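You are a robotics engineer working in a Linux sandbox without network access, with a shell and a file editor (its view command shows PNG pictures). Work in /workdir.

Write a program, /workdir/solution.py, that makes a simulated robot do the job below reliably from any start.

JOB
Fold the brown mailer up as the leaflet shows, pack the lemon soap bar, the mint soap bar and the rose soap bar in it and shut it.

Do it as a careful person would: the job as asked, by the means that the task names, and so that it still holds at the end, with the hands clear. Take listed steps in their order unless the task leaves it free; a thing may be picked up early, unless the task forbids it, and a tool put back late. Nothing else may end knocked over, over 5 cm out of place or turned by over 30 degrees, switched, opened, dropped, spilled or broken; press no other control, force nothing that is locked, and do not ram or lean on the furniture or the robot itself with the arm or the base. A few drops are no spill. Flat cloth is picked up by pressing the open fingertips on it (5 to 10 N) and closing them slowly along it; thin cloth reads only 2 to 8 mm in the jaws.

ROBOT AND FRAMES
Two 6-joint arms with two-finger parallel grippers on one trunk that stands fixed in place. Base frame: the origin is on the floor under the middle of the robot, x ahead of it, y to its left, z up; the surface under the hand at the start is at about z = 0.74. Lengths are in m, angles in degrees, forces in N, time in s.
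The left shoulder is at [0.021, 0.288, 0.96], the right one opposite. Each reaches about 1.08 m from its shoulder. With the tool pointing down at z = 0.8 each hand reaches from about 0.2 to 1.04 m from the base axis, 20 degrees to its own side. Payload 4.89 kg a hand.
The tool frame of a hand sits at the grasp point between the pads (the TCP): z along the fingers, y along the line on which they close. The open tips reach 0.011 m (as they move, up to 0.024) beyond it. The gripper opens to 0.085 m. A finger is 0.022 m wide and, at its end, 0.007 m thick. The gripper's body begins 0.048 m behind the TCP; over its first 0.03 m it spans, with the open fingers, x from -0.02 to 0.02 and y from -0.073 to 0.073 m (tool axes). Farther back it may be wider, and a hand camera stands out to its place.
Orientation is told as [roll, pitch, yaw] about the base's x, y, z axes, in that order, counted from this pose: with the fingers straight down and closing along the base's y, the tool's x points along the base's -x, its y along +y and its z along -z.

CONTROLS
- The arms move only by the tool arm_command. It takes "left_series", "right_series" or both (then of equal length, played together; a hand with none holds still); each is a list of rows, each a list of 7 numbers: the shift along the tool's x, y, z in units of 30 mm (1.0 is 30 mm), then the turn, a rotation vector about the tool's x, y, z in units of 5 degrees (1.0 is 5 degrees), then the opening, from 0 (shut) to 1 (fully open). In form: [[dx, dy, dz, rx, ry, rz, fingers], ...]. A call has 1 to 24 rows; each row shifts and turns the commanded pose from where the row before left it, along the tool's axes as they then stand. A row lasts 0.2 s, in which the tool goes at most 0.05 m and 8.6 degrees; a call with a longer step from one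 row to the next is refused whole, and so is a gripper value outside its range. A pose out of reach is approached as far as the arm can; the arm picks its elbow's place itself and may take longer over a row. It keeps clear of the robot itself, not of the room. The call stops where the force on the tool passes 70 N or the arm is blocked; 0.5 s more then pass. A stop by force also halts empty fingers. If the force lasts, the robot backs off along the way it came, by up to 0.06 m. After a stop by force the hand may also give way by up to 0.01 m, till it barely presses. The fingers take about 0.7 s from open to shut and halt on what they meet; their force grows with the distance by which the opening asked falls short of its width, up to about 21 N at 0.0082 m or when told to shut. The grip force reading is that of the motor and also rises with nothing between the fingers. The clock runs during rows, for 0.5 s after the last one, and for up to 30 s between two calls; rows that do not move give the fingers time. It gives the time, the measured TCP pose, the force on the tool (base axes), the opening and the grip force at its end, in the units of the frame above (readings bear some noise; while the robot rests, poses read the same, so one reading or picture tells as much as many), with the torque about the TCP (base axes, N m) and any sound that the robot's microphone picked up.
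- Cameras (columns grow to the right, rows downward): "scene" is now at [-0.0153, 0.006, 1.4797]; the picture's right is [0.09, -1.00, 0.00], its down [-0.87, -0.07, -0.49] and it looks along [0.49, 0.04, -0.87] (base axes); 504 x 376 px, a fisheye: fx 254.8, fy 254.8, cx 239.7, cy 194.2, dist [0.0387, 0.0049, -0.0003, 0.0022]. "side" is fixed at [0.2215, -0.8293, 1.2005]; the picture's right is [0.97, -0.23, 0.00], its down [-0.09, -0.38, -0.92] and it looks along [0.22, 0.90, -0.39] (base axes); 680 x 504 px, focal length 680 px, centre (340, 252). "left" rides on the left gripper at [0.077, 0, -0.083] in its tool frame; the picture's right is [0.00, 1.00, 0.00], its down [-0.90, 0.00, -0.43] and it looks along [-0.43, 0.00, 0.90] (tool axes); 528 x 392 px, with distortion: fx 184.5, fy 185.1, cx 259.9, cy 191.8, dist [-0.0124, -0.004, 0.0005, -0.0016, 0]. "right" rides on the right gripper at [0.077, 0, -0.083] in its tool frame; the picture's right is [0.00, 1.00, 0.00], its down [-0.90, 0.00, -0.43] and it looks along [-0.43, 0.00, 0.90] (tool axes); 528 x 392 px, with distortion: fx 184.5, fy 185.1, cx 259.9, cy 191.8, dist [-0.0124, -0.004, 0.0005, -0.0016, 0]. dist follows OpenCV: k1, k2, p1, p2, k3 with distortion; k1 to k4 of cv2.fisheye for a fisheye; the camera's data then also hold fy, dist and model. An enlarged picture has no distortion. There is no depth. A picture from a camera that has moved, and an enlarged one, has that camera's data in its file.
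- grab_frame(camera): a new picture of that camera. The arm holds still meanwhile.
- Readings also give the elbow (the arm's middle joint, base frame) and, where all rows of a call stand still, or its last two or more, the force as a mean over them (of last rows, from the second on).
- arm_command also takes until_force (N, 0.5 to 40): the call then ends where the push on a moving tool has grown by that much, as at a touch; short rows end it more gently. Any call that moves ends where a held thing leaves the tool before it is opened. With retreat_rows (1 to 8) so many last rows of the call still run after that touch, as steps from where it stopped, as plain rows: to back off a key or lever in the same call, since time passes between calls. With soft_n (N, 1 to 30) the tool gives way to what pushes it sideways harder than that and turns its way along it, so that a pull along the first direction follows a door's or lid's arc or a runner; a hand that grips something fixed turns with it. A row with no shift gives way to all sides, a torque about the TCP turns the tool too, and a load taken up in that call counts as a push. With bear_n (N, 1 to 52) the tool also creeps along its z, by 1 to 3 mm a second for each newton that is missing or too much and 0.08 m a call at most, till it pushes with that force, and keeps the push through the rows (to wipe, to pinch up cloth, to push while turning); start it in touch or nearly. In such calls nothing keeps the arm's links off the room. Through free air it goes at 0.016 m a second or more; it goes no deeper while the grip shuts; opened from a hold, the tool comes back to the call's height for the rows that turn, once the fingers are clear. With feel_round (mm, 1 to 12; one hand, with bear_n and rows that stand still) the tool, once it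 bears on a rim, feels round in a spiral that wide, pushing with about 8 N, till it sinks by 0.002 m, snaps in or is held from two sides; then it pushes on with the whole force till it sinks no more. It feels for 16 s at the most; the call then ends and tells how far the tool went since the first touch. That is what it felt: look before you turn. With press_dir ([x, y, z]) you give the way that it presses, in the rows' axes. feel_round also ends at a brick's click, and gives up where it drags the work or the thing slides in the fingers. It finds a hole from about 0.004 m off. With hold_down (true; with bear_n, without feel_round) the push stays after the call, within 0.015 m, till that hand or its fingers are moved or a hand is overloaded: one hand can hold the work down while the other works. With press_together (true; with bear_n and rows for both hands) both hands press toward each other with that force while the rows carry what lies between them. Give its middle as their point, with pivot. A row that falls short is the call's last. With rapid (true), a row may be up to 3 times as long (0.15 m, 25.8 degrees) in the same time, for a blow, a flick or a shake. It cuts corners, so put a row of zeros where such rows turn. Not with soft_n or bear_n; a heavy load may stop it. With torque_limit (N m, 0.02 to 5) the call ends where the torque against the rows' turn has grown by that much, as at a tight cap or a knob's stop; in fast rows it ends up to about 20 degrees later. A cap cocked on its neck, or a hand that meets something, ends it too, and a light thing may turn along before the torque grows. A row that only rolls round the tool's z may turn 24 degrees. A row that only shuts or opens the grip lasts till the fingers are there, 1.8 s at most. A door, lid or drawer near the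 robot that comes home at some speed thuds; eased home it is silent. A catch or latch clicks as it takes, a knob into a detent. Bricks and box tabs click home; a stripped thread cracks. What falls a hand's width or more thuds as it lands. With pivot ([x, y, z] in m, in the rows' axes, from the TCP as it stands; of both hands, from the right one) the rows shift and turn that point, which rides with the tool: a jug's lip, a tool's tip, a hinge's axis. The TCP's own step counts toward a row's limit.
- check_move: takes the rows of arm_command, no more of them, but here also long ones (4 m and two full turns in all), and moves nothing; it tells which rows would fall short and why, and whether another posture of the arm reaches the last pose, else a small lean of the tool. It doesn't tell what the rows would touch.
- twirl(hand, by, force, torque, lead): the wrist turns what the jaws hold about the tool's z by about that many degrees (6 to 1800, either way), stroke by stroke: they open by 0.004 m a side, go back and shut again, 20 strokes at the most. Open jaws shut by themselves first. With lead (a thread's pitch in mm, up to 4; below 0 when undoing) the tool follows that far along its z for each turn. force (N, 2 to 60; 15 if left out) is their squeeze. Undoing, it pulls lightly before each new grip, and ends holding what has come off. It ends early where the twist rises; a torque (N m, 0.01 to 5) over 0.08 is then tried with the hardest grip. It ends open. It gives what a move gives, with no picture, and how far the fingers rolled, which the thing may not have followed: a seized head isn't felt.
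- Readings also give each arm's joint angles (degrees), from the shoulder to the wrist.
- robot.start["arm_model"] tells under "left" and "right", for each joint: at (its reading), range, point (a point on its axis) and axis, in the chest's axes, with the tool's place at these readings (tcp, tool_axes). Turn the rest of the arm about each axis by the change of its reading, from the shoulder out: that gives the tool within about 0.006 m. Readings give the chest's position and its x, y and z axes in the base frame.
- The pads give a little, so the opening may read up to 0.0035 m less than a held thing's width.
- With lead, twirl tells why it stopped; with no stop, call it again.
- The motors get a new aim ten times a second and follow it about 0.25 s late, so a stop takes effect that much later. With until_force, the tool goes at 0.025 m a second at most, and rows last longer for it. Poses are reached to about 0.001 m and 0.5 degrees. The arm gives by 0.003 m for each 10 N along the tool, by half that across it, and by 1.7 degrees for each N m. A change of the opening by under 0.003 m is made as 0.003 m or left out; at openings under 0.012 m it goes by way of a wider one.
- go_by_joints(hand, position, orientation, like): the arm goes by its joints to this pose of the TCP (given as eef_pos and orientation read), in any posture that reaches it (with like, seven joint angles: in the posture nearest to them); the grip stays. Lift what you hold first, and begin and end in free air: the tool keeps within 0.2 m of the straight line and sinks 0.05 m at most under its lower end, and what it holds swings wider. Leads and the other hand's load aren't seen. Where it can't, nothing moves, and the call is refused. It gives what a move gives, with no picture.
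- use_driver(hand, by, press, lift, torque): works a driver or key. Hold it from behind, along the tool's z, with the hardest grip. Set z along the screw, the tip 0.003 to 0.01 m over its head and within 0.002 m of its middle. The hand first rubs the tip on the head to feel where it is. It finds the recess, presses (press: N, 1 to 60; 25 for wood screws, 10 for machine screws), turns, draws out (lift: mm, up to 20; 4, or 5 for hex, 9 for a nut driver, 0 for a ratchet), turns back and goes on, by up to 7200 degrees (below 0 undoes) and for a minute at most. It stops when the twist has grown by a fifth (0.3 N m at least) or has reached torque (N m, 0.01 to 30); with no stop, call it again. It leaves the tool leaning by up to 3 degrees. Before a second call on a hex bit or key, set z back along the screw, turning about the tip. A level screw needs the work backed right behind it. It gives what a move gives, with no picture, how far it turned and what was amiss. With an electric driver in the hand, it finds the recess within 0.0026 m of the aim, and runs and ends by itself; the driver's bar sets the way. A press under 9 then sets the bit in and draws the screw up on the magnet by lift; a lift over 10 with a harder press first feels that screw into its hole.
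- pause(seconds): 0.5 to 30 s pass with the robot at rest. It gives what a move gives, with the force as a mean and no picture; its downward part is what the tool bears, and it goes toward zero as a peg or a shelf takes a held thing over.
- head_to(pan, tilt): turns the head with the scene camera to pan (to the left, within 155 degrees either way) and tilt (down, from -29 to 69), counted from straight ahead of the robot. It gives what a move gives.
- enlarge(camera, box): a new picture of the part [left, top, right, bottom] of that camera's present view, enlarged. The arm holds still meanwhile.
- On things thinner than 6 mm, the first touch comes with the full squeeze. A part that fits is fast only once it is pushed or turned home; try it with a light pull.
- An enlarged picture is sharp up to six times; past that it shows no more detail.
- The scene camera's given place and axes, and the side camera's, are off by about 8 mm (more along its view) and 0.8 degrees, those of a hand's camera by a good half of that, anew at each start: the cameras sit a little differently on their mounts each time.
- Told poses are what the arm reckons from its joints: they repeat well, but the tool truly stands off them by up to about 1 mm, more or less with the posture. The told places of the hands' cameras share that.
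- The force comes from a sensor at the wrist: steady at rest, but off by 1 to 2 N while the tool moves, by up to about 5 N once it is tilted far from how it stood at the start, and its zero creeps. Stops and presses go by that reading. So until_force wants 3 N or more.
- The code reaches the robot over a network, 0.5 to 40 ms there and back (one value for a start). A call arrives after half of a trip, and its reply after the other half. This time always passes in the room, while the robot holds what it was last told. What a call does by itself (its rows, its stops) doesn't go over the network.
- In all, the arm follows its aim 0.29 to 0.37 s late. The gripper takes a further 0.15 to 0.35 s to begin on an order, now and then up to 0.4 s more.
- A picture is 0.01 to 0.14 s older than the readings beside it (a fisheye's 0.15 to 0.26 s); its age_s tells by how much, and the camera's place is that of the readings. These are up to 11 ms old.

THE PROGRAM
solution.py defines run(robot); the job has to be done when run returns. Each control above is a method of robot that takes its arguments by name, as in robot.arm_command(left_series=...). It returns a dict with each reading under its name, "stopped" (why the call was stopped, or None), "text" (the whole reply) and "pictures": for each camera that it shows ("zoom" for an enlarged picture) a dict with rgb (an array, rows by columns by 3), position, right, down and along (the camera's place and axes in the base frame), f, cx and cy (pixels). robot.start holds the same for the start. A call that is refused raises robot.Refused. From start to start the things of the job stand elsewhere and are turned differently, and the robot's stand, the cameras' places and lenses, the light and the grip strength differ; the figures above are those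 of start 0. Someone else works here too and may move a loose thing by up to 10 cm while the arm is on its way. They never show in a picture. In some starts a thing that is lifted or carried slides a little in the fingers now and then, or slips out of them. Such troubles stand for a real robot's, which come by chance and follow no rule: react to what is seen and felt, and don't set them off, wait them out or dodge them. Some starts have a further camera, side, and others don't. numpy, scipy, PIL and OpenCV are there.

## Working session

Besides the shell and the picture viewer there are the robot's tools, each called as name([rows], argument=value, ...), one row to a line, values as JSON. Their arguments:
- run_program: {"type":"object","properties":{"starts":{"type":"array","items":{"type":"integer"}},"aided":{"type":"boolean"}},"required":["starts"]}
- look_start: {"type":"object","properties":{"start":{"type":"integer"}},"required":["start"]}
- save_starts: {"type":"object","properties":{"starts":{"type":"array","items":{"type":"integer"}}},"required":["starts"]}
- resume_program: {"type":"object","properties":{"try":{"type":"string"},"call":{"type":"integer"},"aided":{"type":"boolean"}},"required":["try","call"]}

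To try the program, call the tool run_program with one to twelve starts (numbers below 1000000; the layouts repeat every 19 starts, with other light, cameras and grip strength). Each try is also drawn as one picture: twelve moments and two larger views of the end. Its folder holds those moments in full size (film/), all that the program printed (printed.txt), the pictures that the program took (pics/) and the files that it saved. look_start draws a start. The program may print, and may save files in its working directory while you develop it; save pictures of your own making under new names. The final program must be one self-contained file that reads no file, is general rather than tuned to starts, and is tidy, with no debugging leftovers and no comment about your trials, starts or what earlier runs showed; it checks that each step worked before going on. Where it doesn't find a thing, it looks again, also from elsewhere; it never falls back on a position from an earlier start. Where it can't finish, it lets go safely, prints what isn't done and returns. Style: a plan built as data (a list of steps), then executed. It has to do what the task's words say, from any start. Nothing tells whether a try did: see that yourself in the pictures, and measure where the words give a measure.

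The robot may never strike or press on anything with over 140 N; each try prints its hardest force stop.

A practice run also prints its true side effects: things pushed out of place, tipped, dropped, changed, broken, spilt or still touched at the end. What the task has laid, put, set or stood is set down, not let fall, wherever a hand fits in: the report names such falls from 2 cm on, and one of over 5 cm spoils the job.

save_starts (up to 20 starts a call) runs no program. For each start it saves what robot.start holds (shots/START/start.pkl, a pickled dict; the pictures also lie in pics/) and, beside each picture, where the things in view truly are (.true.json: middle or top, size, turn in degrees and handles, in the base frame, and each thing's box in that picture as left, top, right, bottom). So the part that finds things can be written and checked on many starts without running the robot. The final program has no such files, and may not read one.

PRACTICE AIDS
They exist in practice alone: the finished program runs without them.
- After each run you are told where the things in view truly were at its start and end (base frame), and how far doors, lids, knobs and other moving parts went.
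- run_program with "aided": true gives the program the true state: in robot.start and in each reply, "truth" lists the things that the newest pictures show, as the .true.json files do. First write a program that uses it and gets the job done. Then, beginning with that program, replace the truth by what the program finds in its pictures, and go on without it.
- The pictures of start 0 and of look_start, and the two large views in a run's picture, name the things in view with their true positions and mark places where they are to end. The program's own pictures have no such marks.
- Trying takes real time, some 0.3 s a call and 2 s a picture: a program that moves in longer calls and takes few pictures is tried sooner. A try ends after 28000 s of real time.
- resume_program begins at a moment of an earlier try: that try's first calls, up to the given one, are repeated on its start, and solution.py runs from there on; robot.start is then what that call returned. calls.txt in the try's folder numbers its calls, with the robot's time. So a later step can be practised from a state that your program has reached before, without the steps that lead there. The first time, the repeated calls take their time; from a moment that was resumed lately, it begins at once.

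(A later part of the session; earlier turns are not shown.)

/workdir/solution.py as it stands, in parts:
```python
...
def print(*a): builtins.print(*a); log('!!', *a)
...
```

```bash
cd /workdir; grep -v "carry\|fit" runs/099_start262/log.txt | cut -c1-160 | head -56
```

```text
== 12 pack the lemon soap bar (call 250, 533 s)
 251 l -248.1,135.9,79.0 F -0,0,-0 w59.5 | LBE=90 LIW=88 LOW=90 LWT=91 M-0.2,1.1/0.4 lemo(-259,132,8/-79) mint(182,168,8/-5) rose(163,261,8/-14)
  bar 253 lemon 0.14 at [-260.4  131.3  -77.6] err [0.  1.6 1. ]
 254 l -252.7,132.3,52.5 F -0,1,-1 w59.5 | 
 255 l -260.7,130.9,8.3 F -0,0,-1 w59.5 | 
 256 l -260.4,131.6,9.1 F -0,0,-1 w42.0 | lemo(-260,132,11/-79)
 257 l -165.1,-15.7,87.1 F -1,0,-1 w42.0 | BW=89 FW=91 LFE=90 M-0.4,0.5/-0.2 lemo(-165,-17,89/-1)
 259 l -25.9,2.5,87.6 F -1,1,-0 w42.0 | RWT=92 lemo(-26,2,89/-1)
 260 l -25.8,3.3,10.6 F -0,1,-0 w42.0 | RFE=90 RIW=87 ROW=90 lemo(-26,3,12/-1)
 261 l -25.9,3.2,36.7 F -0,0,-0 w46.8 | 
 262 l -10.1,3.2,37.4 F -0,1,-1 w24.8 | 
 263 l 10.2,3.0,40.9 F -1,1,-1 | RBE=89
 264 r 101.7,-21.5,87.1 F -1,-0,0 | 
 265 r 96.8,-21.7,73.8 F -0,-0,0 | 
 266 r 95.7,-21.6,63.5 F 3,-7,33 | 
 267 l -16.0,3.1,40.8 F -0,1,-0 | lemo(-49,3,11/-1)
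  bar 272 lemon 0.16 at [-49.3   4.    0.4] err [1.1 0.2 1. ]
 273 l -200.3,-30.7,200.4 F 0,-0,-1 | M-0.1,1.2/0.4
== 13 pack the mint soap bar (call 274, 581 s)
 275 r 181.2,156.2,78.0 F 0,1,0 w59.2 | 
  bar 277 mint 0.29 at [180.5 168.6  -5.6] err [ 1.   1.6 -1. ]
 278 r 179.9,161.9,51.4 F 0,0,0 w59.2 | 
 279 r 180.6,169.0,7.0 F 0,0,0 w59.2 | 
 280 r 180.7,169.5,8.0 F 0,-0,-1 w42.0 | mint(180,169,11/-6)
   (281 stopped in row 8 (right hand): the held thing left the tool; the commanded )
!! Trouble while trying to pack the mint soap bar: stopped in row 8 (right hand): the held thing left the tool
 282 l -278.7,32.1,280.4 F -0,0,-1 | mint(220,143,8/-16)
  bar 289 lemon 0.19 at [-49.3   4.    0.2] err [1.  0.2 1. ]
  bar 289 lemon 0.18 at [-49.3   4.    0.2] err [1.  0.2 1. ]
  bar 289 mint 0.30 at [219.9 143.  -14.8] err [1.  0.2 1. ]
  bar 289 rose 0.21 at [164.1 261.6 -14.8] err [ 1.  -0.8 -1. ]
 290 r 217.4,130.3,79.4 F 1,0,0 w59.2 | 
  bar 292 mint 0.31 at [218.9 142.9 -14.8] err [1.  1.2 1. ]
 293 r 217.4,135.4,53.0 F 0,-0,0 w59.2 | 
 294 r 219.5,142.9,8.9 F 1,0,1 w59.2 | 
 295 r 219.5,142.2,9.3 F 0,0,-0 w42.0 | 
 296 r 165.5,-15.5,88.0 F 0,-0,-1 w42.0 | M-0.1,0.8/-0.1 mint(165,-16,89/-1)
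 298 r 26.3,3.6,88.2 F 0,-0,-0 w42.0 | mint(26,3,89/-1)
 299 r 26.0,4.0,10.7 F 0,-0,0 w42.0 | mint(26,3,12/-1)
 300 r 26.8,3.7,36.8 F 1,-0,-0 w47.3 | 
 301 r 10.4,3.9,38.5 F 1,-0,-0 w25.2 | 
 302 r -9.9,3.9,41.5 F 1,-0,0 | 
 303 l -102.0,-22.6,88.5 F -1,-0,0 | 
 304 l -96.5,-21.6,74.7 F -0,0,-0 | 
 305 l -96.3,-21.7,63.7 F -1,-8,32 | 
 306 r 16.9,3.2,41.5 F 0,0,-1 | mint(50,4,11/0)
  bar 311 mint 0.35 at [49.   3.9  0.2] err [0.3 1.3 0. ]
== 14 pack the rose soap bar (call 313, 655 s)
 314 r 162.0,250.2,80.2 F 1,-0,0 w58.8 | 
  bar 316 rose 0.24 at [163.3 261.3 -14.8] err [ 1.   0.2 -1. ]
 317 r 162.3,254.3,53.6 F 0,-0,0 w58.8 | 
 318 r 164.0,261.3,9.3 F 1,-0,0 w58.8 | 
 319 r 164.2,262.0,10.1 F 1,-0,-1 w42.0 | rose(164,260,12/-14)
 320 r 165.3,-14.8,88.5 F 1,-0,-0 w42.0 | rose(166,-16,90/0)
 322 r 1.3,4.1,88.1 F 1,-0,-1 w42.0 | rose(1,3,89/0)
 323 r 0.5,4.2,16.3 F 0,-0,-0 w42.0 | rose(0,3,18/0)
```

```bash
cd /workdir; dev/build final; wc -l solution.py; grep -nE "open\(|pickle|truth|log\(|debug|DEBUG" solution.py; awk 'length > 150' solution.py | wc -l; cp solution.py /tmp/solution_100.py; rm -rf /tmp/src_100; cp -r src /tmp/src_100; python3 -c "print([(s, s%19) for s in range(300,345)])"
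```

```text
1534 solution.py
1
[(300, 15), (301, 16), (302, 17), (303, 18), (304, 0), (305, 1), (306, 2), (307, 3), (308, 4), (309, 5), (310, 6), (311, 7), (312, 8), (313, 9), (314, 10), (315, 11), (316, 12), (317, 13), (318, 14), (319, 15), (320, 16), (321, 17), (322, 18), (323, 0), (324, 1), (325, 2), (326, 3), (327, 4), (328, 5), (329, 6), (330, 7), (331, 8), (332, 9), (333, 10), (334, 11), (335, 12), (336, 13), (337, 14), (338, 15), (339, 16), (340, 17), (341, 18), (342, 0), (343, 1), (344, 2)]
```

run_program(starts=[302,303,305,308,310,311,314,315,316,317,318,319])

```text
start 302: the program ran to its end; ended at 778 s after 349 calls; force stops 0; side effects: none; picture: runs/100_start302/film.png
truly, at the start (base frame, m): brown mailer middle [0.537, 0.042, 0.741], turned -97.0 degrees; lemon soap bar middle [0.733, 0.234, 0.748], turned -147.0 degrees; brown mailer inside top [0.541, 0.042, 0.743], turned -97.0 degrees; mint soap bar middle [0.663, -0.19, 0.748], turned 101.0 degrees; rose soap bar middle [0.762, -0.129, 0.748], turned 166.0 degrees; brown mailer left wall top middle [0.557, 0.201, 0.741], turned to -0.0 degrees (shut 90.0, open 0.0); brown mailer left outer wall middle [0.553, 0.166, 0.741], turned to -0.0 degrees (shut 90.0, open 0.0); brown mailer left inner wall middle [0.562, 0.235, 0.741], turned to -0.0 degrees (shut 90.0, open 0.0); brown mailer left front ear middle [0.47, 0.164, 0.741], turned to -0.0 degrees (shut 90.0, open 0.0); red ringed valve middle [0.6, 0.33, 0.774], turned -90.0 degrees; brown mailer left back ear middle [0.632, 0.144, 0.741], turned to 0.0 degrees (shut 90.0, open 0.0); spout ring middle [0.517, 0.355, 0.746], turned -90.0 degrees; brown mailer front wall middle [0.455, 0.053, 0.741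], turned to 0.0 degrees (shut 90.0, open 0.0); brown mailer right inner wall middle [0.512, -0.15, 0.741], turned to -0.0 degrees (shut 90.0, open 0.0); filter housing middle [0.535, -0.403, 0.789], turned -90.0 degrees; brown mailer right wall top middle [0.516, -0.116, 0.741], turned to -0.0 degrees (shut 90.0, open 0.0)
truly, at the end (base frame, m): brown mailer middle [0.52, 0.044, 0.741], turned -91.0 degrees; lemon soap bar middle [0.529, 0.098, 0.751], turned 86.0 degrees; brown mailer inside top [0.524, 0.044, 0.743], turned -91.0 degrees; mint soap bar middle [0.524, -0.01, 0.751], turned 93.0 degrees; rose soap bar middle [0.523, 0.045, 0.751], turned 89.0 degrees; filter housing middle [0.535, -0.403, 0.789], turned -90.0 degrees; spout ring middle [0.517, 0.355, 0.746], turned -90.0 degrees; valve collar middle [0.505, 0.435, 0.754], turned -90.0 degrees; brown mailer left wall top middle [0.521, 0.134, 0.805], turned to 87.7 degrees (shut 90.0, open 0.0); red ringed valve middle [0.6, 0.33, 0.774], turned -90.0 degrees; carbon cartridge middle [0.55, -0.485, 0.783], turned -90.0 degrees; filter housing middle [0.625, -0.403, 0.789], turned -90.0 degrees; brown mailer left front ear middle [0.492, 0.134, 0.772], turned to 89.4 degrees (shut 90.0, open 0.0); blue ringed valve middle [0.6, 0.388, 0.774], turned -90.0 degrees; brown mailer left outer wall middle [0.521, 0.137, 0.773], turned to 89.6 degrees (shut 90.0, open 0.0); brown mailer left lid wing middle [0.522, 0.126, 0.78], turned to 89.0 degrees (shut 90.0, open 0.0)
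truly, parts that move: brown mailer left wall top turns from 90 (shut) to 0 (open) degrees: -0 at the start, -0 to 90.8 on the way, 87.7 at the end; brown mailer left outer wall turns from 90 (shut) to 0 (open) degrees: -0 at the start, -0.1 to 90.5 on the way, 89.6 at the end; brown mailer left inner wall turns from 90 (shut) to 0 (open) degrees: -0 at the start, -0 to 139.7 on the way, 91.6 at the end; brown mailer left front ear turns from 90 (shut) to 0 (open) degrees: -0 at the start, -45.8 to 150.2 on the way, 89.4 at the end; brown mailer left back ear turns from 90 (shut) to 0 (open) degrees: 0 at the start, -22.7 to 162.1 on the way, 89.5 at the end; brown mailer front wall turns from 90 (shut) to 0 (open) degrees: 0 at the start, 0 to 151.3 on the way, 89.2 at the end; brown mailer right inner wall turns from 90 (shut) to 0 (open) degrees: -0 at the start, -0 to 140.3 on the way, 93.7 at the end; brown mailer right wall top turns from 90 (shut) to 0 (open) degrees: -0 at the start, -0.5 to 87.9 on the way, 85.6 at the end
The mailer is folded, packed and shut.

start 303: the program ran to its end; ended at 872 s after 394 calls; force stops 0; side effects: none; picture: runs/100_start303/film.png
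truly, at the start (base frame, m): brown mailer middle [0.337, 0.144, 0.741], turned -112.0 degrees; lemon soap bar middle [0.556, 0.312, 0.748], turned -155.0 degrees; brown mailer inside top [0.341, 0.143, 0.743], turned -112.0 degrees; mint soap bar middle [0.525, -0.083, 0.748], turned 61.0 degrees; rose soap bar middle [0.339, -0.131, 0.748], turned -61.0 degrees; red button middle [0.52, 0.438, 0.747], turned -90.0 degrees; blue ringed valve middle [0.45, 0.438, 0.774], turned -90.0 degrees; blue button middle [0.52, 0.38, 0.747], turned -90.0 degrees; red ringed valve middle [0.45, 0.38, 0.774], turned -90.0 degrees; soap parcel leaflet middle [0.757, 0.091, 0.873], turned -92.0 degrees; brown mailer left inner wall middle [0.411, 0.323, 0.741], turned to -0.0 degrees (shut 90.0, open 0.0); spout ring middle [0.367, 0.405, 0.746], turned -90.0 degrees; brown mailer tuck flap middle [0.561, 0.052, 0.741], turned to -0.0 degrees (shut 90.0, open 0.0); valve collar middle [0.355, 0.485, 0.754], turned -90.0 degrees; brown mailer left wall top middle [0.398, 0.292, 0.741], turned to -0.0 degrees (shut 90.0, open 0.0); mixer tap leaflet middle [0.734, 0.63, 0.873], turned -90.0 degrees
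truly, at the end (base frame, m): brown mailer middle [0.355, 0.073, 0.741], turned -102.0 degrees; lemon soap bar middle [0.37, 0.123, 0.751], turned 78.0 degrees; brown mailer inside top [0.359, 0.072, 0.743], turned -102.0 degrees; mint soap bar middle [0.347, 0.023, 0.751], turned 78.0 degrees; rose soap bar middle [0.359, 0.073, 0.751], turned -102.0 degrees; filter housing middle [0.385, -0.353, 0.789], turned -90.0 degrees; filter housing middle [0.475, -0.353, 0.789], turned -90.0 degrees; red ringed valve middle [0.45, 0.38, 0.774], turned -90.0 degrees; carbon cartridge middle [0.4, -0.435, 0.783], turned -90.0 degrees; mineral cartridge middle [0.48, -0.435, 0.783], turned -90.0 degrees; filter housing middle [0.565, -0.353, 0.789], turned -90.0 degrees; brown mailer left wall top middle [0.373, 0.161, 0.804], turned to 91.9 degrees (shut 90.0, open 0.0); blue ringed valve middle [0.45, 0.438, 0.774], turned -90.0 degrees; spout ring middle [0.367, 0.405, 0.746], turned -90.0 degrees; blue button middle [0.52, 0.38, 0.747], turned -90.0 degrees; brown mailer left outer wall middle [0.374, 0.164, 0.773], turned to 89.6 degrees (shut 90.0, open 0.0)
truly, parts that move: brown mailer left inner wall turns from 90 (shut) to 0 (open) degrees: -0 at the start, -0 to 139.9 on the way, 87.5 at the end; brown mailer tuck flap turns from 90 (shut) to 0 (open) degrees: -0 at the start, -50 to 119 on the way, 90.2 at the end; brown mailer left wall top turns from 90 (shut) to 0 (open) degrees: -0 at the start, -0 to 94.2 on the way, 91.9 at the end; brown mailer left outer wall turns from 90 (shut) to 0 (open) degrees: -0 at the start, -0.1 to 90.5 on the way, 89.6 at the end; brown mailer back wall turns from 90 (shut) to 0 (open) degrees: -0 at the start, -0.1 to 147.5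 on the way, 90.9 at the end; brown mailer lid turns from 90 (shut) to 0 (open) degrees: -0 at the start, -12.1 to 89.5 on the way, 89.4 at the end; brown mailer left back ear turns from 90 (shut) to 0 (open) degrees: 0 at the start, -27.2 to 161.3 on the way, 89.5 at the end; brown mailer right back ear turns from 90 (shut) to 0 (open) degrees: 0 at the start, -27.2 to 158.5 on the way, 89.6 at the end
Trouble while trying to pack the lemon soap bar: the fingers do not get round the lemon bar
The mailer is folded, packed and shut.

start 305: the program ran to its end; ended at 762 s after 351 calls; force stops 0; side effects: none; picture: runs/100_start305/film.png
truly, at the start (base frame, m): brown mailer middle [0.311, -0.013, 0.741], turned -103.0 degrees; lemon soap bar middle [0.591, 0.251, 0.748], turned 127.0 degrees; brown mailer inside top [0.315, -0.014, 0.743], turned -103.0 degrees; mint soap bar middle [0.36, -0.231, 0.748], turned 160.0 degrees; rose soap bar middle [0.688, -0.286, 0.748], turned -93.0 degrees; blue button middle [0.52, 0.28, 0.747], turned -90.0 degrees; red button middle [0.52, 0.338, 0.747], turned -90.0 degrees; red ringed valve middle [0.45, 0.28, 0.774], turned -90.0 degrees; soap parcel leaflet middle [0.773, 0.0, 0.873], turned -88.0 degrees; blue ringed valve middle [0.45, 0.338, 0.774], turned -90.0 degrees; brown mailer left lid wing middle [0.495, 0.053, 0.741], turned to 0.0 degrees (shut 90.0, open 0.0); brown mailer right lid wing middle [0.448, -0.152, 0.741], turned to 0.0 degrees (shut 90.0, open 0.0); filter housing middle [0.475, -0.453, 0.789], turned -90.0 degrees; mixer tap leaflet middle [0.734, 0.53, 0.873], turned -90.0 degrees; filter housing middle [0.565, -0.453, 0.789], turned -90.0 degrees; brown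 mailer left back ear middle [0.416, 0.079, 0.741], turned to 0.0 degrees (shut 90.0, open 0.0)
truly, at the end (base frame, m): brown mailer middle [0.372, 0.046, 0.741], turned -101.0 degrees; lemon soap bar middle [0.387, 0.099, 0.751], turned 74.0 degrees; brown mailer inside top [0.376, 0.045, 0.743], turned -101.0 degrees; mint soap bar middle [0.365, -0.006, 0.751], turned 83.0 degrees; rose soap bar middle [0.375, 0.046, 0.751], turned -101.0 degrees; blue ringed valve middle [0.45, 0.338, 0.774], turned -90.0 degrees; red ringed valve middle [0.45, 0.28, 0.774], turned -90.0 degrees; filter housing middle [0.385, -0.453, 0.789], turned -90.0 degrees; filter housing middle [0.475, -0.453, 0.789], turned -90.0 degrees; spout ring middle [0.367, 0.305, 0.746], turned -90.0 degrees; valve collar middle [0.355, 0.385, 0.754], turned -90.0 degrees; red button middle [0.52, 0.338, 0.747], turned -90.0 degrees; blue button middle [0.52, 0.28, 0.747], turned -90.0 degrees; brown mailer left wall top middle [0.39, 0.134, 0.804], turned to 91.4 degrees (shut 90.0, open 0.0); filter housing middle [0.565, -0.453, 0.789], turned -90.0 degrees; valve collar middle [0.355, 0.46, 0.754], turned -90.0 degrees
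truly, parts that move: brown mailer left lid wing turns from 90 (shut) to 0 (open) degrees: 0 at the start, 0 to 147.5 on the way, 89 at the end; brown mailer right lid wing turns from 90 (shut) to 0 (open) degrees: 0 at the start, 0 to 149.1 on the way, 89 at the end; brown mailer left back ear turns from 90 (shut) to 0 (open) degrees: 0 at the start, -26.2 to 159.6 on the way, 89.5 at the end; brown mailer left inner wall turns from 90 (shut) to 0 (open) degrees: -0 at the start, -0 to 140 on the way, 87.9 at the end; brown mailer back wall turns from 90 (shut) to 0 (open) degrees: -0 at the start, -0 to 147.2 on the way, 91 at the end; brown mailer right back ear turns from 90 (shut) to 0 (open) degrees: 0 at the start, -11.7 to 158.3 on the way, 89.5 at the end; brown mailer lid turns from 90 (shut) to 0 (open) degrees: -0 at the start, -11.8 to 90.3 on the way, 90.3 at the end; brown mailer front wall turns from 90 (shut) to 0 (open) degrees: 0 at the start, 0 to 152.6 on the way, 89.3 at the end
The mailer is folded, packed and shut.

start 308: the program ran to its end; ended at 796 s after 363 calls; force stops 0; side effects: none; picture: runs/100_start308/film.png
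truly, at the start (base frame, m): brown mailer middle [0.363, 0.05, 0.741], turned -74.0 degrees; lemon soap bar middle [0.64, 0.225, 0.748], turned 0.0 degrees; brown mailer inside top [0.367, 0.051, 0.743], turned -74.0 degrees; mint soap bar middle [0.515, -0.118, 0.748], turned 145.0 degrees; rose soap bar middle [0.641, -0.025, 0.748], turned 5.0 degrees; blue button middle [0.57, 0.38, 0.747], turned -90.0 degrees; red ringed valve middle [0.5, 0.38, 0.774], turned -90.0 degrees; brown mailer tuck flap middle [0.596, 0.116, 0.741], turned to -0.0 degrees (shut 90.0, open 0.0); brown mailer left lid wing middle [0.492, 0.196, 0.741], turned to 0.0 degrees (shut 90.0, open 0.0); filter housing middle [0.615, -0.353, 0.789], turned -90.0 degrees; red button middle [0.57, 0.438, 0.747], turned -90.0 degrees; filter housing middle [0.525, -0.353, 0.789], turned -90.0 degrees; blue ringed valve middle [0.5, 0.438, 0.774], turned -90.0 degrees; brown mailer lid middle [0.521, 0.095, 0.741], turned to -0.0 degrees (shut 90.0, open 0.0); brown mailer left back ear middle [0.411, 0.18, 0.741], turned to 0.0 degrees (shut 90.0, open 0.0); filter housing middle [0.435, -0.353, 0.789], turned -90.0 degrees
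truly, at the end (base frame, m): brown mailer middle [0.397, 0.072, 0.741], turned -83.0 degrees; lemon soap bar middle [0.395, 0.127, 0.751], turned 93.0 degrees; brown mailer inside top [0.401, 0.073, 0.743], turned -83.0 degrees; mint soap bar middle [0.408, 0.021, 0.751], turned 101.0 degrees; rose soap bar middle [0.4, 0.073, 0.751], turned 95.0 degrees; filter housing middle [0.435, -0.353, 0.789], turned -90.0 degrees; filter housing middle [0.525, -0.353, 0.789], turned -90.0 degrees; carbon cartridge middle [0.45, -0.435, 0.783], turned -90.0 degrees; brown mailer left wall top middle [0.386, 0.162, 0.805], turned to 84.5 degrees (shut 90.0, open 0.0); red ringed valve middle [0.5, 0.38, 0.774], turned -90.0 degrees; spout ring middle [0.417, 0.405, 0.746], turned -90.0 degrees; mineral cartridge middle [0.53, -0.435, 0.783], turned -90.0 degrees; brown mailer left back ear middle [0.414, 0.165, 0.771], turned to 89.5 degrees (shut 90.0, open 0.0); blue ringed valve middle [0.5, 0.438, 0.774], turned -90.0 degrees; brown mailer left outer wall middle [0.386, 0.165, 0.773], turned to 89.6 degrees (shut 90.0, open 0.0); brown mailer left lid wing middle [0.388, 0.154, 0.781], turned to 89.0 degrees (shut 90.0, open 0.0)
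truly, parts that move: brown mailer tuck flap turns from 90 (shut) to 0 (open) degrees: -0 at the start, -50.7 to 117 on the way, 90 at the end; brown mailer left lid wing turns from 90 (shut) to 0 (open) degrees: 0 at the start, 0 to 147.2 on the way, 89 at the end; brown mailer lid turns from 90 (shut) to 0 (open) degrees: -0 at the start, -11.7 to 89.6 on the way, 89.6 at the end; brown mailer left back ear turns from 90 (shut) to 0 (open) degrees: 0 at the start, -25.2 to 159.2 on the way, 89.5 at the end; brown mailer left inner wall turns from 90 (shut) to 0 (open) degrees: -0 at the start, -0 to 139.9 on the way, 94.8 at the end; brown mailer back wall turns from 90 (shut) to 0 (open) degrees: -0 at the start, -0.1 to 146.9 on the way, 91.1 at the end; brown mailer right back ear turns from 90 (shut) to 0 (open) degrees: 0 at the start, -25.2 to 158.5 on the way, 89.8 at the end; brown mailer front wall turns from 90 (shut) to 0 (open) degrees: 0 at the start, 0 to 151.4 on the way, 89.2 at the end
Trouble while trying to pack the mint soap bar: stopped in row 7 (right hand): the held thing left the tool
The mailer is folded, packed and shut.

start 310: the program ran to its end; ended at 849 s after 384 calls; force stops 0; side effects: none; picture: runs/100_start310/film.png
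truly, at the start (base frame, m): brown mailer middle [0.309, -0.051, 0.741], turned -78.0 degrees; lemon soap bar middle [0.509, 0.186, 0.748], turned 135.0 degrees; brown mailer inside top [0.313, -0.051, 0.743], turned -78.0 degrees; mint soap bar middle [0.564, -0.347, 0.748], turned -62.0 degrees; rose soap bar middle [0.514, -0.198, 0.748], turned -113.0 degrees; filter housing middle [0.475, -0.453, 0.789], turned -90.0 degrees; filter housing middle [0.565, -0.453, 0.789], turned -90.0 degrees; filter housing middle [0.385, -0.453, 0.789], turned -90.0 degrees; mineral cartridge middle [0.48, -0.535, 0.783], turned -90.0 degrees; silt cartridge middle [0.56, -0.535, 0.783], turned -90.0 degrees; carbon cartridge middle [0.4, -0.535, 0.783], turned -90.0 degrees; brown mailer left lid wing middle [0.447, 0.086, 0.741], turned to 0.0 degrees (shut 90.0, open 0.0); brown mailer right inner wall middle [0.351, -0.241, 0.741], turned to -0.0 degrees (shut 90.0, open 0.0); brown mailer tuck flap middle [0.546, 0.0, 0.741], turned to -0.0 degrees (shut 90.0, open 0.0); blue button middle [0.52, 0.28, 0.747], turned -90.0 degrees; red ringed valve middle [0.45, 0.28, 0.774], turned -90.0 degrees
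truly, at the end (base frame, m): brown mailer middle [0.343, -0.014, 0.741], turned -88.0 degrees; lemon soap bar middle [0.343, 0.04, 0.751], turned 92.0 degrees; brown mailer inside top [0.347, -0.014, 0.743], turned -88.0 degrees; mint soap bar middle [0.349, -0.068, 0.751], turned -85.0 degrees; rose soap bar middle [0.347, -0.014, 0.751], turned 92.0 degrees; blue ringed valve middle [0.45, 0.338, 0.774], turned -90.0 degrees; red ringed valve middle [0.45, 0.28, 0.774], turned -90.0 degrees; filter housing middle [0.385, -0.453, 0.789], turned -90.0 degrees; filter housing middle [0.475, -0.453, 0.789], turned -90.0 degrees; spout ring middle [0.367, 0.305, 0.746], turned -90.0 degrees; valve collar middle [0.355, 0.385, 0.754], turned -90.0 degrees; red button middle [0.52, 0.338, 0.747], turned -90.0 degrees; blue button middle [0.52, 0.28, 0.747], turned -90.0 degrees; filter housing middle [0.565, -0.453, 0.789], turned -90.0 degrees; valve collar middle [0.355, 0.46, 0.754], turned -90.0 degrees; brown mailer right wall top middle [0.347, -0.104, 0.804], turned to 91.3 degrees (shut 90.0, open 0.0)
truly, parts that move: brown mailer left lid wing turns from 90 (shut) to 0 (open) degrees: 0 at the start, 0 to 148.3 on the way, 89 at the end; brown mailer right inner wall turns from 90 (shut) to 0 (open) degrees: -0 at the start, -0 to 140.3 on the way, 88 at the end; brown mailer tuck flap turns from 90 (shut) to 0 (open) degrees: -0 at the start, -51.7 to 116.5 on the way, 89.7 at the end; brown mailer back wall turns from 90 (shut) to 0 (open) degrees: -0 at the start, -0 to 147.1 on the way, 91.1 at the end; brown mailer lid turns from 90 (shut) to 0 (open) degrees: -0 at the start, -11.8 to 89.9 on the way, 89.9 at the end; brown mailer left back ear turns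 from 90 (shut) to 0 (open) degrees: 0 at the start, -26 to 160.5 on the way, 89.5 at the end; brown mailer right back ear turns from 90 (shut) to 0 (open) degrees: 0 at the start, -26 to 157.3 on the way, 90 at the end; brown mailer left outer wall turns from 90 (shut) to 0 (open) degrees: -0 at the start, -0 to 90.5 on the way, 89.6 at the end
Trouble while trying to pack the rose soap bar: stopped in row 7 (right hand): the held thing left the tool
Trouble while trying to pack the rose soap bar: stopped in row 5 (right hand): the held thing left the tool
The mailer is folded, packed and shut.

start 311: the program ran to its end; ended at 880 s after 420 calls; force stops 0; side effects: none; picture: runs/100_start311/film.png
truly, at the start (base frame, m): brown mailer middle [0.367, -0.056, 0.741], turned -85.0 degrees; lemon soap bar middle [0.651, 0.232, 0.748], turned -114.0 degrees; brown mailer inside top [0.371, -0.056, 0.743], turned -85.0 degrees; mint soap bar middle [0.606, -0.25, 0.748], turned 68.0 degrees; rose soap bar middle [0.659, -0.151, 0.748], turned -148.0 degrees; filter housing middle [0.615, -0.403, 0.789], turned -90.0 degrees; silt cartridge middle [0.61, -0.485, 0.783], turned -90.0 degrees; filter housing middle [0.525, -0.403, 0.789], turned -90.0 degrees; mineral cartridge middle [0.53, -0.485, 0.783], turned -90.0 degrees; blue button middle [0.57, 0.33, 0.747], turned -90.0 degrees; filter housing middle [0.435, -0.403, 0.789], turned -90.0 degrees; red ringed valve middle [0.5, 0.33, 0.774], turned -90.0 degrees; carbon cartridge middle [0.45, -0.485, 0.783], turned -90.0 degrees; red button middle [0.57, 0.388, 0.747], turned -90.0 degrees; blue ringed valve middle [0.5, 0.388, 0.774], turned -90.0 degrees; brown mailer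 right lid wing middle [0.54, -0.147, 0.741], turned to 0.0 degrees (shut 90.0, open 0.0)
truly, at the end (base frame, m): brown mailer middle [0.39, -0.039, 0.741], turned -72.0 degrees; lemon soap bar middle [0.378, 0.014, 0.751], turned -76.0 degrees; brown mailer inside top [0.394, -0.038, 0.743], turned -72.0 degrees; mint soap bar middle [0.41, -0.088, 0.751], turned 112.0 degrees; rose soap bar middle [0.393, -0.038, 0.751], turned -72.0 degrees; filter housing middle [0.435, -0.403, 0.789], turned -90.0 degrees; filter housing middle [0.525, -0.403, 0.789], turned -90.0 degrees; red ringed valve middle [0.5, 0.33, 0.774], turned -90.0 degrees; spout ring middle [0.417, 0.355, 0.746], turned -90.0 degrees; blue ringed valve middle [0.5, 0.388, 0.774], turned -90.0 degrees; valve collar middle [0.405, 0.435, 0.754], turned -90.0 degrees; carbon cartridge middle [0.45, -0.485, 0.783], turned -90.0 degrees; brown mailer right wall top middle [0.418, -0.125, 0.805], turned to 88.1 degrees (shut 90.0, open 0.0); blue button middle [0.57, 0.33, 0.747], turned -90.0 degrees; mineral cartridge middle [0.53, -0.485, 0.783], turned -90.0 degrees; filter housing middle [0.615, -0.403, 0.789], turned -90.0 degrees
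truly, parts that move: brown mailer right lid wing turns from 90 (shut) to 0 (open) degrees: 0 at the start, 0 to 148.8 on the way, 89 at the end; brown mailer right inner wall turns from 90 (shut) to 0 (open) degrees: -0 at the start, -0 to 140.6 on the way, 91.3 at the end; brown mailer right wall top turns from 90 (shut) to 0 (open) degrees: -0 at the start, -1.3 to 89.8 on the way, 88.1 at the end; brown mailer right outer wall turns from 90 (shut) to 0 (open) degrees: -0 at the start, -0.1 to 90.5 on the way, 89.6 at the end; brown mailer back wall turns from 90 (shut) to 0 (open) degrees: -0 at the start, -0 to 147.3 on the way, 91 at the end; brown mailer lid turns from 90 (shut) to 0 (open) degrees: -0 at the start, -12.1 to 90.7 on the way, 90.7 at the end; brown mailer right back ear turns from 90 (shut) to 0 (open) degrees: 0 at the start, -26.5 to 160.2 on the way, 89.5 at the end; brown mailer left back ear turns from 90 (shut) to 0 (open) degrees: 0 at the start, -26.5 to 159.1 on the way, 89.5 at the end
Trouble while trying to fold the right side wall up and roll it in: the right outer wall stands at 6 degrees instead of 90
The mailer is folded, packed and shut.

start 314: the program ran to its end; ended at 810 s after 364 calls; force stops 0; side effects: none; picture: runs/100_start314/film.png
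truly, at the start (base frame, m): brown mailer middle [0.423, 0.16, 0.741], turned -79.0 degrees; lemon soap bar middle [0.667, 0.362, 0.748], turned -83.0 degrees; brown mailer inside top [0.427, 0.161, 0.743], turned -79.0 degrees; mint soap bar middle [0.638, -0.159, 0.748], turned -54.0 degrees; rose soap bar middle [0.664, 0.032, 0.748], turned -51.0 degrees; red ringed valve middle [0.55, 0.43, 0.774], turned -90.0 degrees; blue ringed valve middle [0.55, 0.488, 0.774], turned -90.0 degrees; blue button middle [0.62, 0.43, 0.747], turned -90.0 degrees; red button middle [0.62, 0.488, 0.747], turned -90.0 degrees; spout ring middle [0.467, 0.455, 0.746], turned -90.0 degrees; valve collar middle [0.455, 0.535, 0.754], turned -90.0 degrees; brown mailer left lid wing middle [0.563, 0.296, 0.741], turned to 0.0 degrees (shut 90.0, open 0.0); filter housing middle [0.575, -0.303, 0.789], turned -90.0 degrees; filter housing middle [0.485, -0.303, 0.789], turned -90.0 degrees; valve collar middle [0.455, 0.61, 0.754], turned -90.0 degrees; brown mailer left back ear middle [0.481, 0.287, 0.741], turned to 0.0 degrees (shut 90.0, open 0.0)
truly, at the end (base frame, m): brown mailer middle [0.438, 0.139, 0.741], turned -88.0 degrees; lemon soap bar middle [0.441, 0.194, 0.751], turned -91.0 degrees; brown mailer inside top [0.442, 0.139, 0.743], turned -88.0 degrees; mint soap bar middle [0.444, 0.087, 0.751], turned -84.0 degrees; rose soap bar middle [0.44, 0.141, 0.751], turned -89.0 degrees; filter housing middle [0.485, -0.303, 0.789], turned -90.0 degrees; brown mailer left wall top middle [0.434, 0.229, 0.804], turned to 92.1 degrees (shut 90.0, open 0.0); carbon cartridge middle [0.5, -0.385, 0.783], turned -90.0 degrees; brown mailer left lid wing middle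 [0.436, 0.222, 0.78], turned to 89.0 degrees (shut 90.0, open 0.0); brown mailer left outer wall middle [0.434, 0.233, 0.773], turned to 89.6 degrees (shut 90.0, open 0.0); brown mailer left inner wall middle [0.434, 0.225, 0.774], turned to 87.2 degrees (shut 90.0, open 0.0); brown mailer left front ear middle [0.405, 0.228, 0.772], turned to 89.4 degrees (shut 90.0, open 0.0); brown mailer left back ear middle [0.462, 0.23, 0.771], turned to 89.5 degrees (shut 90.0, open 0.0); filter housing middle [0.575, -0.303, 0.789], turned -90.0 degrees; brown mailer lid middle [0.438, 0.139, 0.803], turned to 90.8 degrees (shut 90.0, open 0.0); mineral cartridge middle [0.58, -0.385, 0.783], turned -90.0 degrees
truly, parts that move: brown mailer left lid wing turns from 90 (shut) to 0 (open) degrees: 0 at the start, 0 to 145.4 on the way, 89 at the end; brown mailer left back ear turns from 90 (shut) to 0 (open) degrees: 0 at the start, -27.8 to 160.3 on the way, 89.5 at the end; brown mailer left wall top turns from 90 (shut) to 0 (open) degrees: -0 at the start, -0 to 94.5 on the way, 92.1 at the end; brown mailer left outer wall turns from 90 (shut) to 0 (open) degrees: -0 at the start, -0 to 90.5 on the way, 89.6 at the end; brown mailer left inner wall turns from 90 (shut) to 0 (open) degrees: -0 at the start, -0 to 139.3 on the way, 87.2 at the end; brown mailer left front ear turns from 90 (shut) to 0 (open) degrees: -0 at the start, -43.4 to 152 on the way, 89.4 at the end; brown mailer back wall turns from 90 (shut) to 0 (open) degrees: -0 at the start, -0.1 to 148.2 on the way, 91.1 at the end; brown mailer front wall turns from 90 (shut) to 0 (open) degrees: 0 at the start, 0 to 150.7 on the way, 89.2 at the end
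The mailer is folded, packed and shut.

start 315: the program ran to its end; ended at 762 s after 351 calls; force stops 0; side effects: none; picture: runs/100_start315/film.png
truly, at the start (base frame, m): brown mailer middle [0.441, -0.025, 0.741], turned -116.0 degrees; lemon soap bar middle [0.629, 0.205, 0.748], turned 73.0 degrees; brown mailer inside top [0.444, -0.026, 0.743], turned -116.0 degrees; mint soap bar middle [0.482, -0.285, 0.748], turned -65.0 degrees; rose soap bar middle [0.627, -0.265, 0.748], turned 149.0 degrees; brown mailer left inner wall middle [0.525, 0.15, 0.741], turned to -0.0 degrees (shut 90.0, open 0.0); filter housing middle [0.615, -0.453, 0.789], turned -90.0 degrees; blue button middle [0.57, 0.28, 0.747], turned -90.0 degrees; brown mailer left wall top middle [0.51, 0.12, 0.741], turned to -0.0 degrees (shut 90.0, open 0.0); red ringed valve middle [0.5, 0.28, 0.774], turned -90.0 degrees; brown mailer left outer wall middle [0.495, 0.088, 0.741], turned to -0.0 degrees (shut 90.0, open 0.0); brown mailer left back ear middle [0.563, 0.042, 0.741], turned to 0.0 degrees (shut 90.0, open 0.0); red button middle [0.57, 0.338, 0.747], turned -90.0 degrees; blue ringed valve middle [0.5, 0.338, 0.774], turned -90.0 degrees; filter housing middle [0.525, -0.453, 0.789], turned -90.0 degrees; brown mailer left lid wing middle [0.634, -0.001, 0.741], turned to 0.0 degrees (shut 90.0, open 0.0)
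truly, at the end (base frame, m): brown mailer middle [0.433, -0.024, 0.741], turned -103.0 degrees; lemon soap bar middle [0.45, 0.026, 0.751], turned 74.0 degrees; brown mailer inside top [0.437, -0.025, 0.743], turned -103.0 degrees; mint soap bar middle [0.426, -0.076, 0.751], turned -99.0 degrees; rose soap bar middle [0.436, -0.024, 0.751], turned -102.0 degrees; filter housing middle [0.435, -0.453, 0.789], turned -90.0 degrees; blue ringed valve middle [0.5, 0.338, 0.774], turned -90.0 degrees; valve collar middle [0.405, 0.385, 0.754], turned -90.0 degrees; spout ring middle [0.417, 0.305, 0.746], turned -90.0 degrees; red ringed valve middle [0.5, 0.28, 0.774], turned -90.0 degrees; filter housing middle [0.525, -0.453, 0.789], turned -90.0 degrees; valve collar middle [0.405, 0.46, 0.754], turned -90.0 degrees; brown mailer right wall top middle [0.413, -0.112, 0.805], turned to 88.8 degrees (shut 90.0, open 0.0); red button middle [0.57, 0.338, 0.747], turned -90.0 degrees; blue button middle [0.57, 0.28, 0.747], turned -90.0 degrees; brown mailer right outer wall middle [0.413, -0.115, 0.773], turned to 89.6 degrees (shut 90.0, open 0.0)
truly, parts that move: brown mailer left inner wall turns from 90 (shut) to 0 (open) degrees: -0 at the start, -0 to 140.1 on the way, 91.1 at the end; brown mailer left wall top turns from 90 (shut) to 0 (open) degrees: -0 at the start, -0.5 to 90.5 on the way, 88.3 at the end; brown mailer left outer wall turns from 90 (shut) to 0 (open) degrees: -0 at the start, -0 to 90.5 on the way, 89.6 at the end; brown mailer left back ear turns from 90 (shut) to 0 (open) degrees: 0 at the start, -25.8 to 160.6 on the way, 89.5 at the end; brown mailer left lid wing turns from 90 (shut) to 0 (open) degrees: 0 at the start, 0 to 147.4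 on the way, 89 at the end; brown mailer right inner wall turns from 90 (shut) to 0 (open) degrees: -0 at the start, -0 to 140 on the way, 90.5 at the end; brown mailer right wall top turns from 90 (shut) to 0 (open) degrees: -0 at the start, -0 to 90.9 on the way, 88.8 at the end; brown mailer back wall turns from 90 (shut) to 0 (open) degrees: -0 at the start, -0 to 147.1 on the way, 91 at the end
The mailer is folded, packed and shut.

start 316: the program ran to its end; ended at 749 s after 341 calls; force stops 0; side effects: none; picture: runs/100_start316/film.png
truly, at the start (base frame, m): brown mailer middle [0.383, -0.044, 0.741], turned -76.0 degrees; lemon soap bar middle [0.396, 0.257, 0.748], turned -85.0 degrees; brown mailer inside top [0.387, -0.043, 0.743], turned -76.0 degrees; mint soap bar middle [0.542, -0.233, 0.748], turned 41.0 degrees; rose soap bar middle [0.647, -0.197, 0.748], turned 76.0 degrees; filter housing middle [0.615, -0.403, 0.789], turned -90.0 degrees; filter housing middle [0.525, -0.403, 0.789], turned -90.0 degrees; silt cartridge middle [0.61, -0.485, 0.783], turned -90.0 degrees; mineral cartridge middle [0.53, -0.485, 0.783], turned -90.0 degrees; red ringed valve middle [0.5, 0.33, 0.774], turned -90.0 degrees; blue button middle [0.57, 0.33, 0.747], turned -90.0 degrees; filter housing middle [0.435, -0.403, 0.789], turned -90.0 degrees; blue ringed valve middle [0.5, 0.388, 0.774], turned -90.0 degrees; red button middle [0.57, 0.388, 0.747], turned -90.0 degrees; brown mailer left lid wing middle [0.516, 0.099, 0.741], turned to 0.0 degrees (shut 90.0, open 0.0); soap parcel leaflet middle [0.825, 0.075, 0.873], turned -88.0 degrees
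truly, at the end (base frame, m): brown mailer middle [0.386, -0.04, 0.741], turned -73.0 degrees; lemon soap bar middle [0.374, 0.014, 0.751], turned -77.0 degrees; brown mailer inside top [0.39, -0.039, 0.743], turned -73.0 degrees; mint soap bar middle [0.408, -0.093, 0.751], turned -69.0 degrees; rose soap bar middle [0.391, -0.039, 0.751], turned 107.0 degrees; filter housing middle [0.435, -0.403, 0.789], turned -90.0 degrees; filter housing middle [0.525, -0.403, 0.789], turned -90.0 degrees; red ringed valve middle [0.5, 0.33, 0.774], turned -90.0 degrees; spout ring middle [0.417, 0.355, 0.746], turned -90.0 degrees; blue ringed valve middle [0.5, 0.388, 0.774], turned -90.0 degrees; valve collar middle [0.405, 0.435, 0.754], turned -90.0 degrees; carbon cartridge middle [0.45, -0.485, 0.783], turned -90.0 degrees; brown mailer right wall top middle [0.412, -0.127, 0.804], turned to 91.6 degrees (shut 90.0, open 0.0); blue button middle [0.57, 0.33, 0.747], turned -90.0 degrees; mineral cartridge middle [0.53, -0.485, 0.783], turned -90.0 degrees; brown mailer right front ear middle [0.384, -0.135, 0.772], turned to 89.6 degrees (shut 90.0, open 0.0)
truly, parts that move: brown mailer left lid wing turns from 90 (shut) to 0 (open) degrees: 0 at the start, 0 to 144.7 on the way, 89 at the end; brown mailer right inner wall turns from 90 (shut) to 0 (open) degrees: -0 at the start, -0 to 140.3 on the way, 87.7 at the end; brown mailer right wall top turns from 90 (shut) to 0 (open) degrees: -0 at the start, -0.5 to 93.6 on the way, 91.6 at the end; brown mailer back wall turns from 90 (shut) to 0 (open) degrees: -0 at the start, -0.1 to 147 on the way, 91.2 at the end; brown mailer left back ear turns from 90 (shut) to 0 (open) degrees: 0 at the start, -25.4 to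 159.1 on the way, 89.5 at the end; brown mailer lid turns from 90 (shut) to 0 (open) degrees: -0 at the start, -11.8 to 90.5 on the way, 90.5 at the end; brown mailer right back ear turns from 90 (shut) to 0 (open) degrees: 0 at the start, -25.4 to 160.3 on the way, 90 at the end; brown mailer left outer wall turns from 90 (shut) to 0 (open) degrees: -0 at the start, -0 to 90.5 on the way, 89.6 at the end
The mailer is folded, packed and shut.

start 317: the program ran to its end; ended at 903 s after 412 calls; force stops 0; side effects: none; picture: runs/100_start317/film.png
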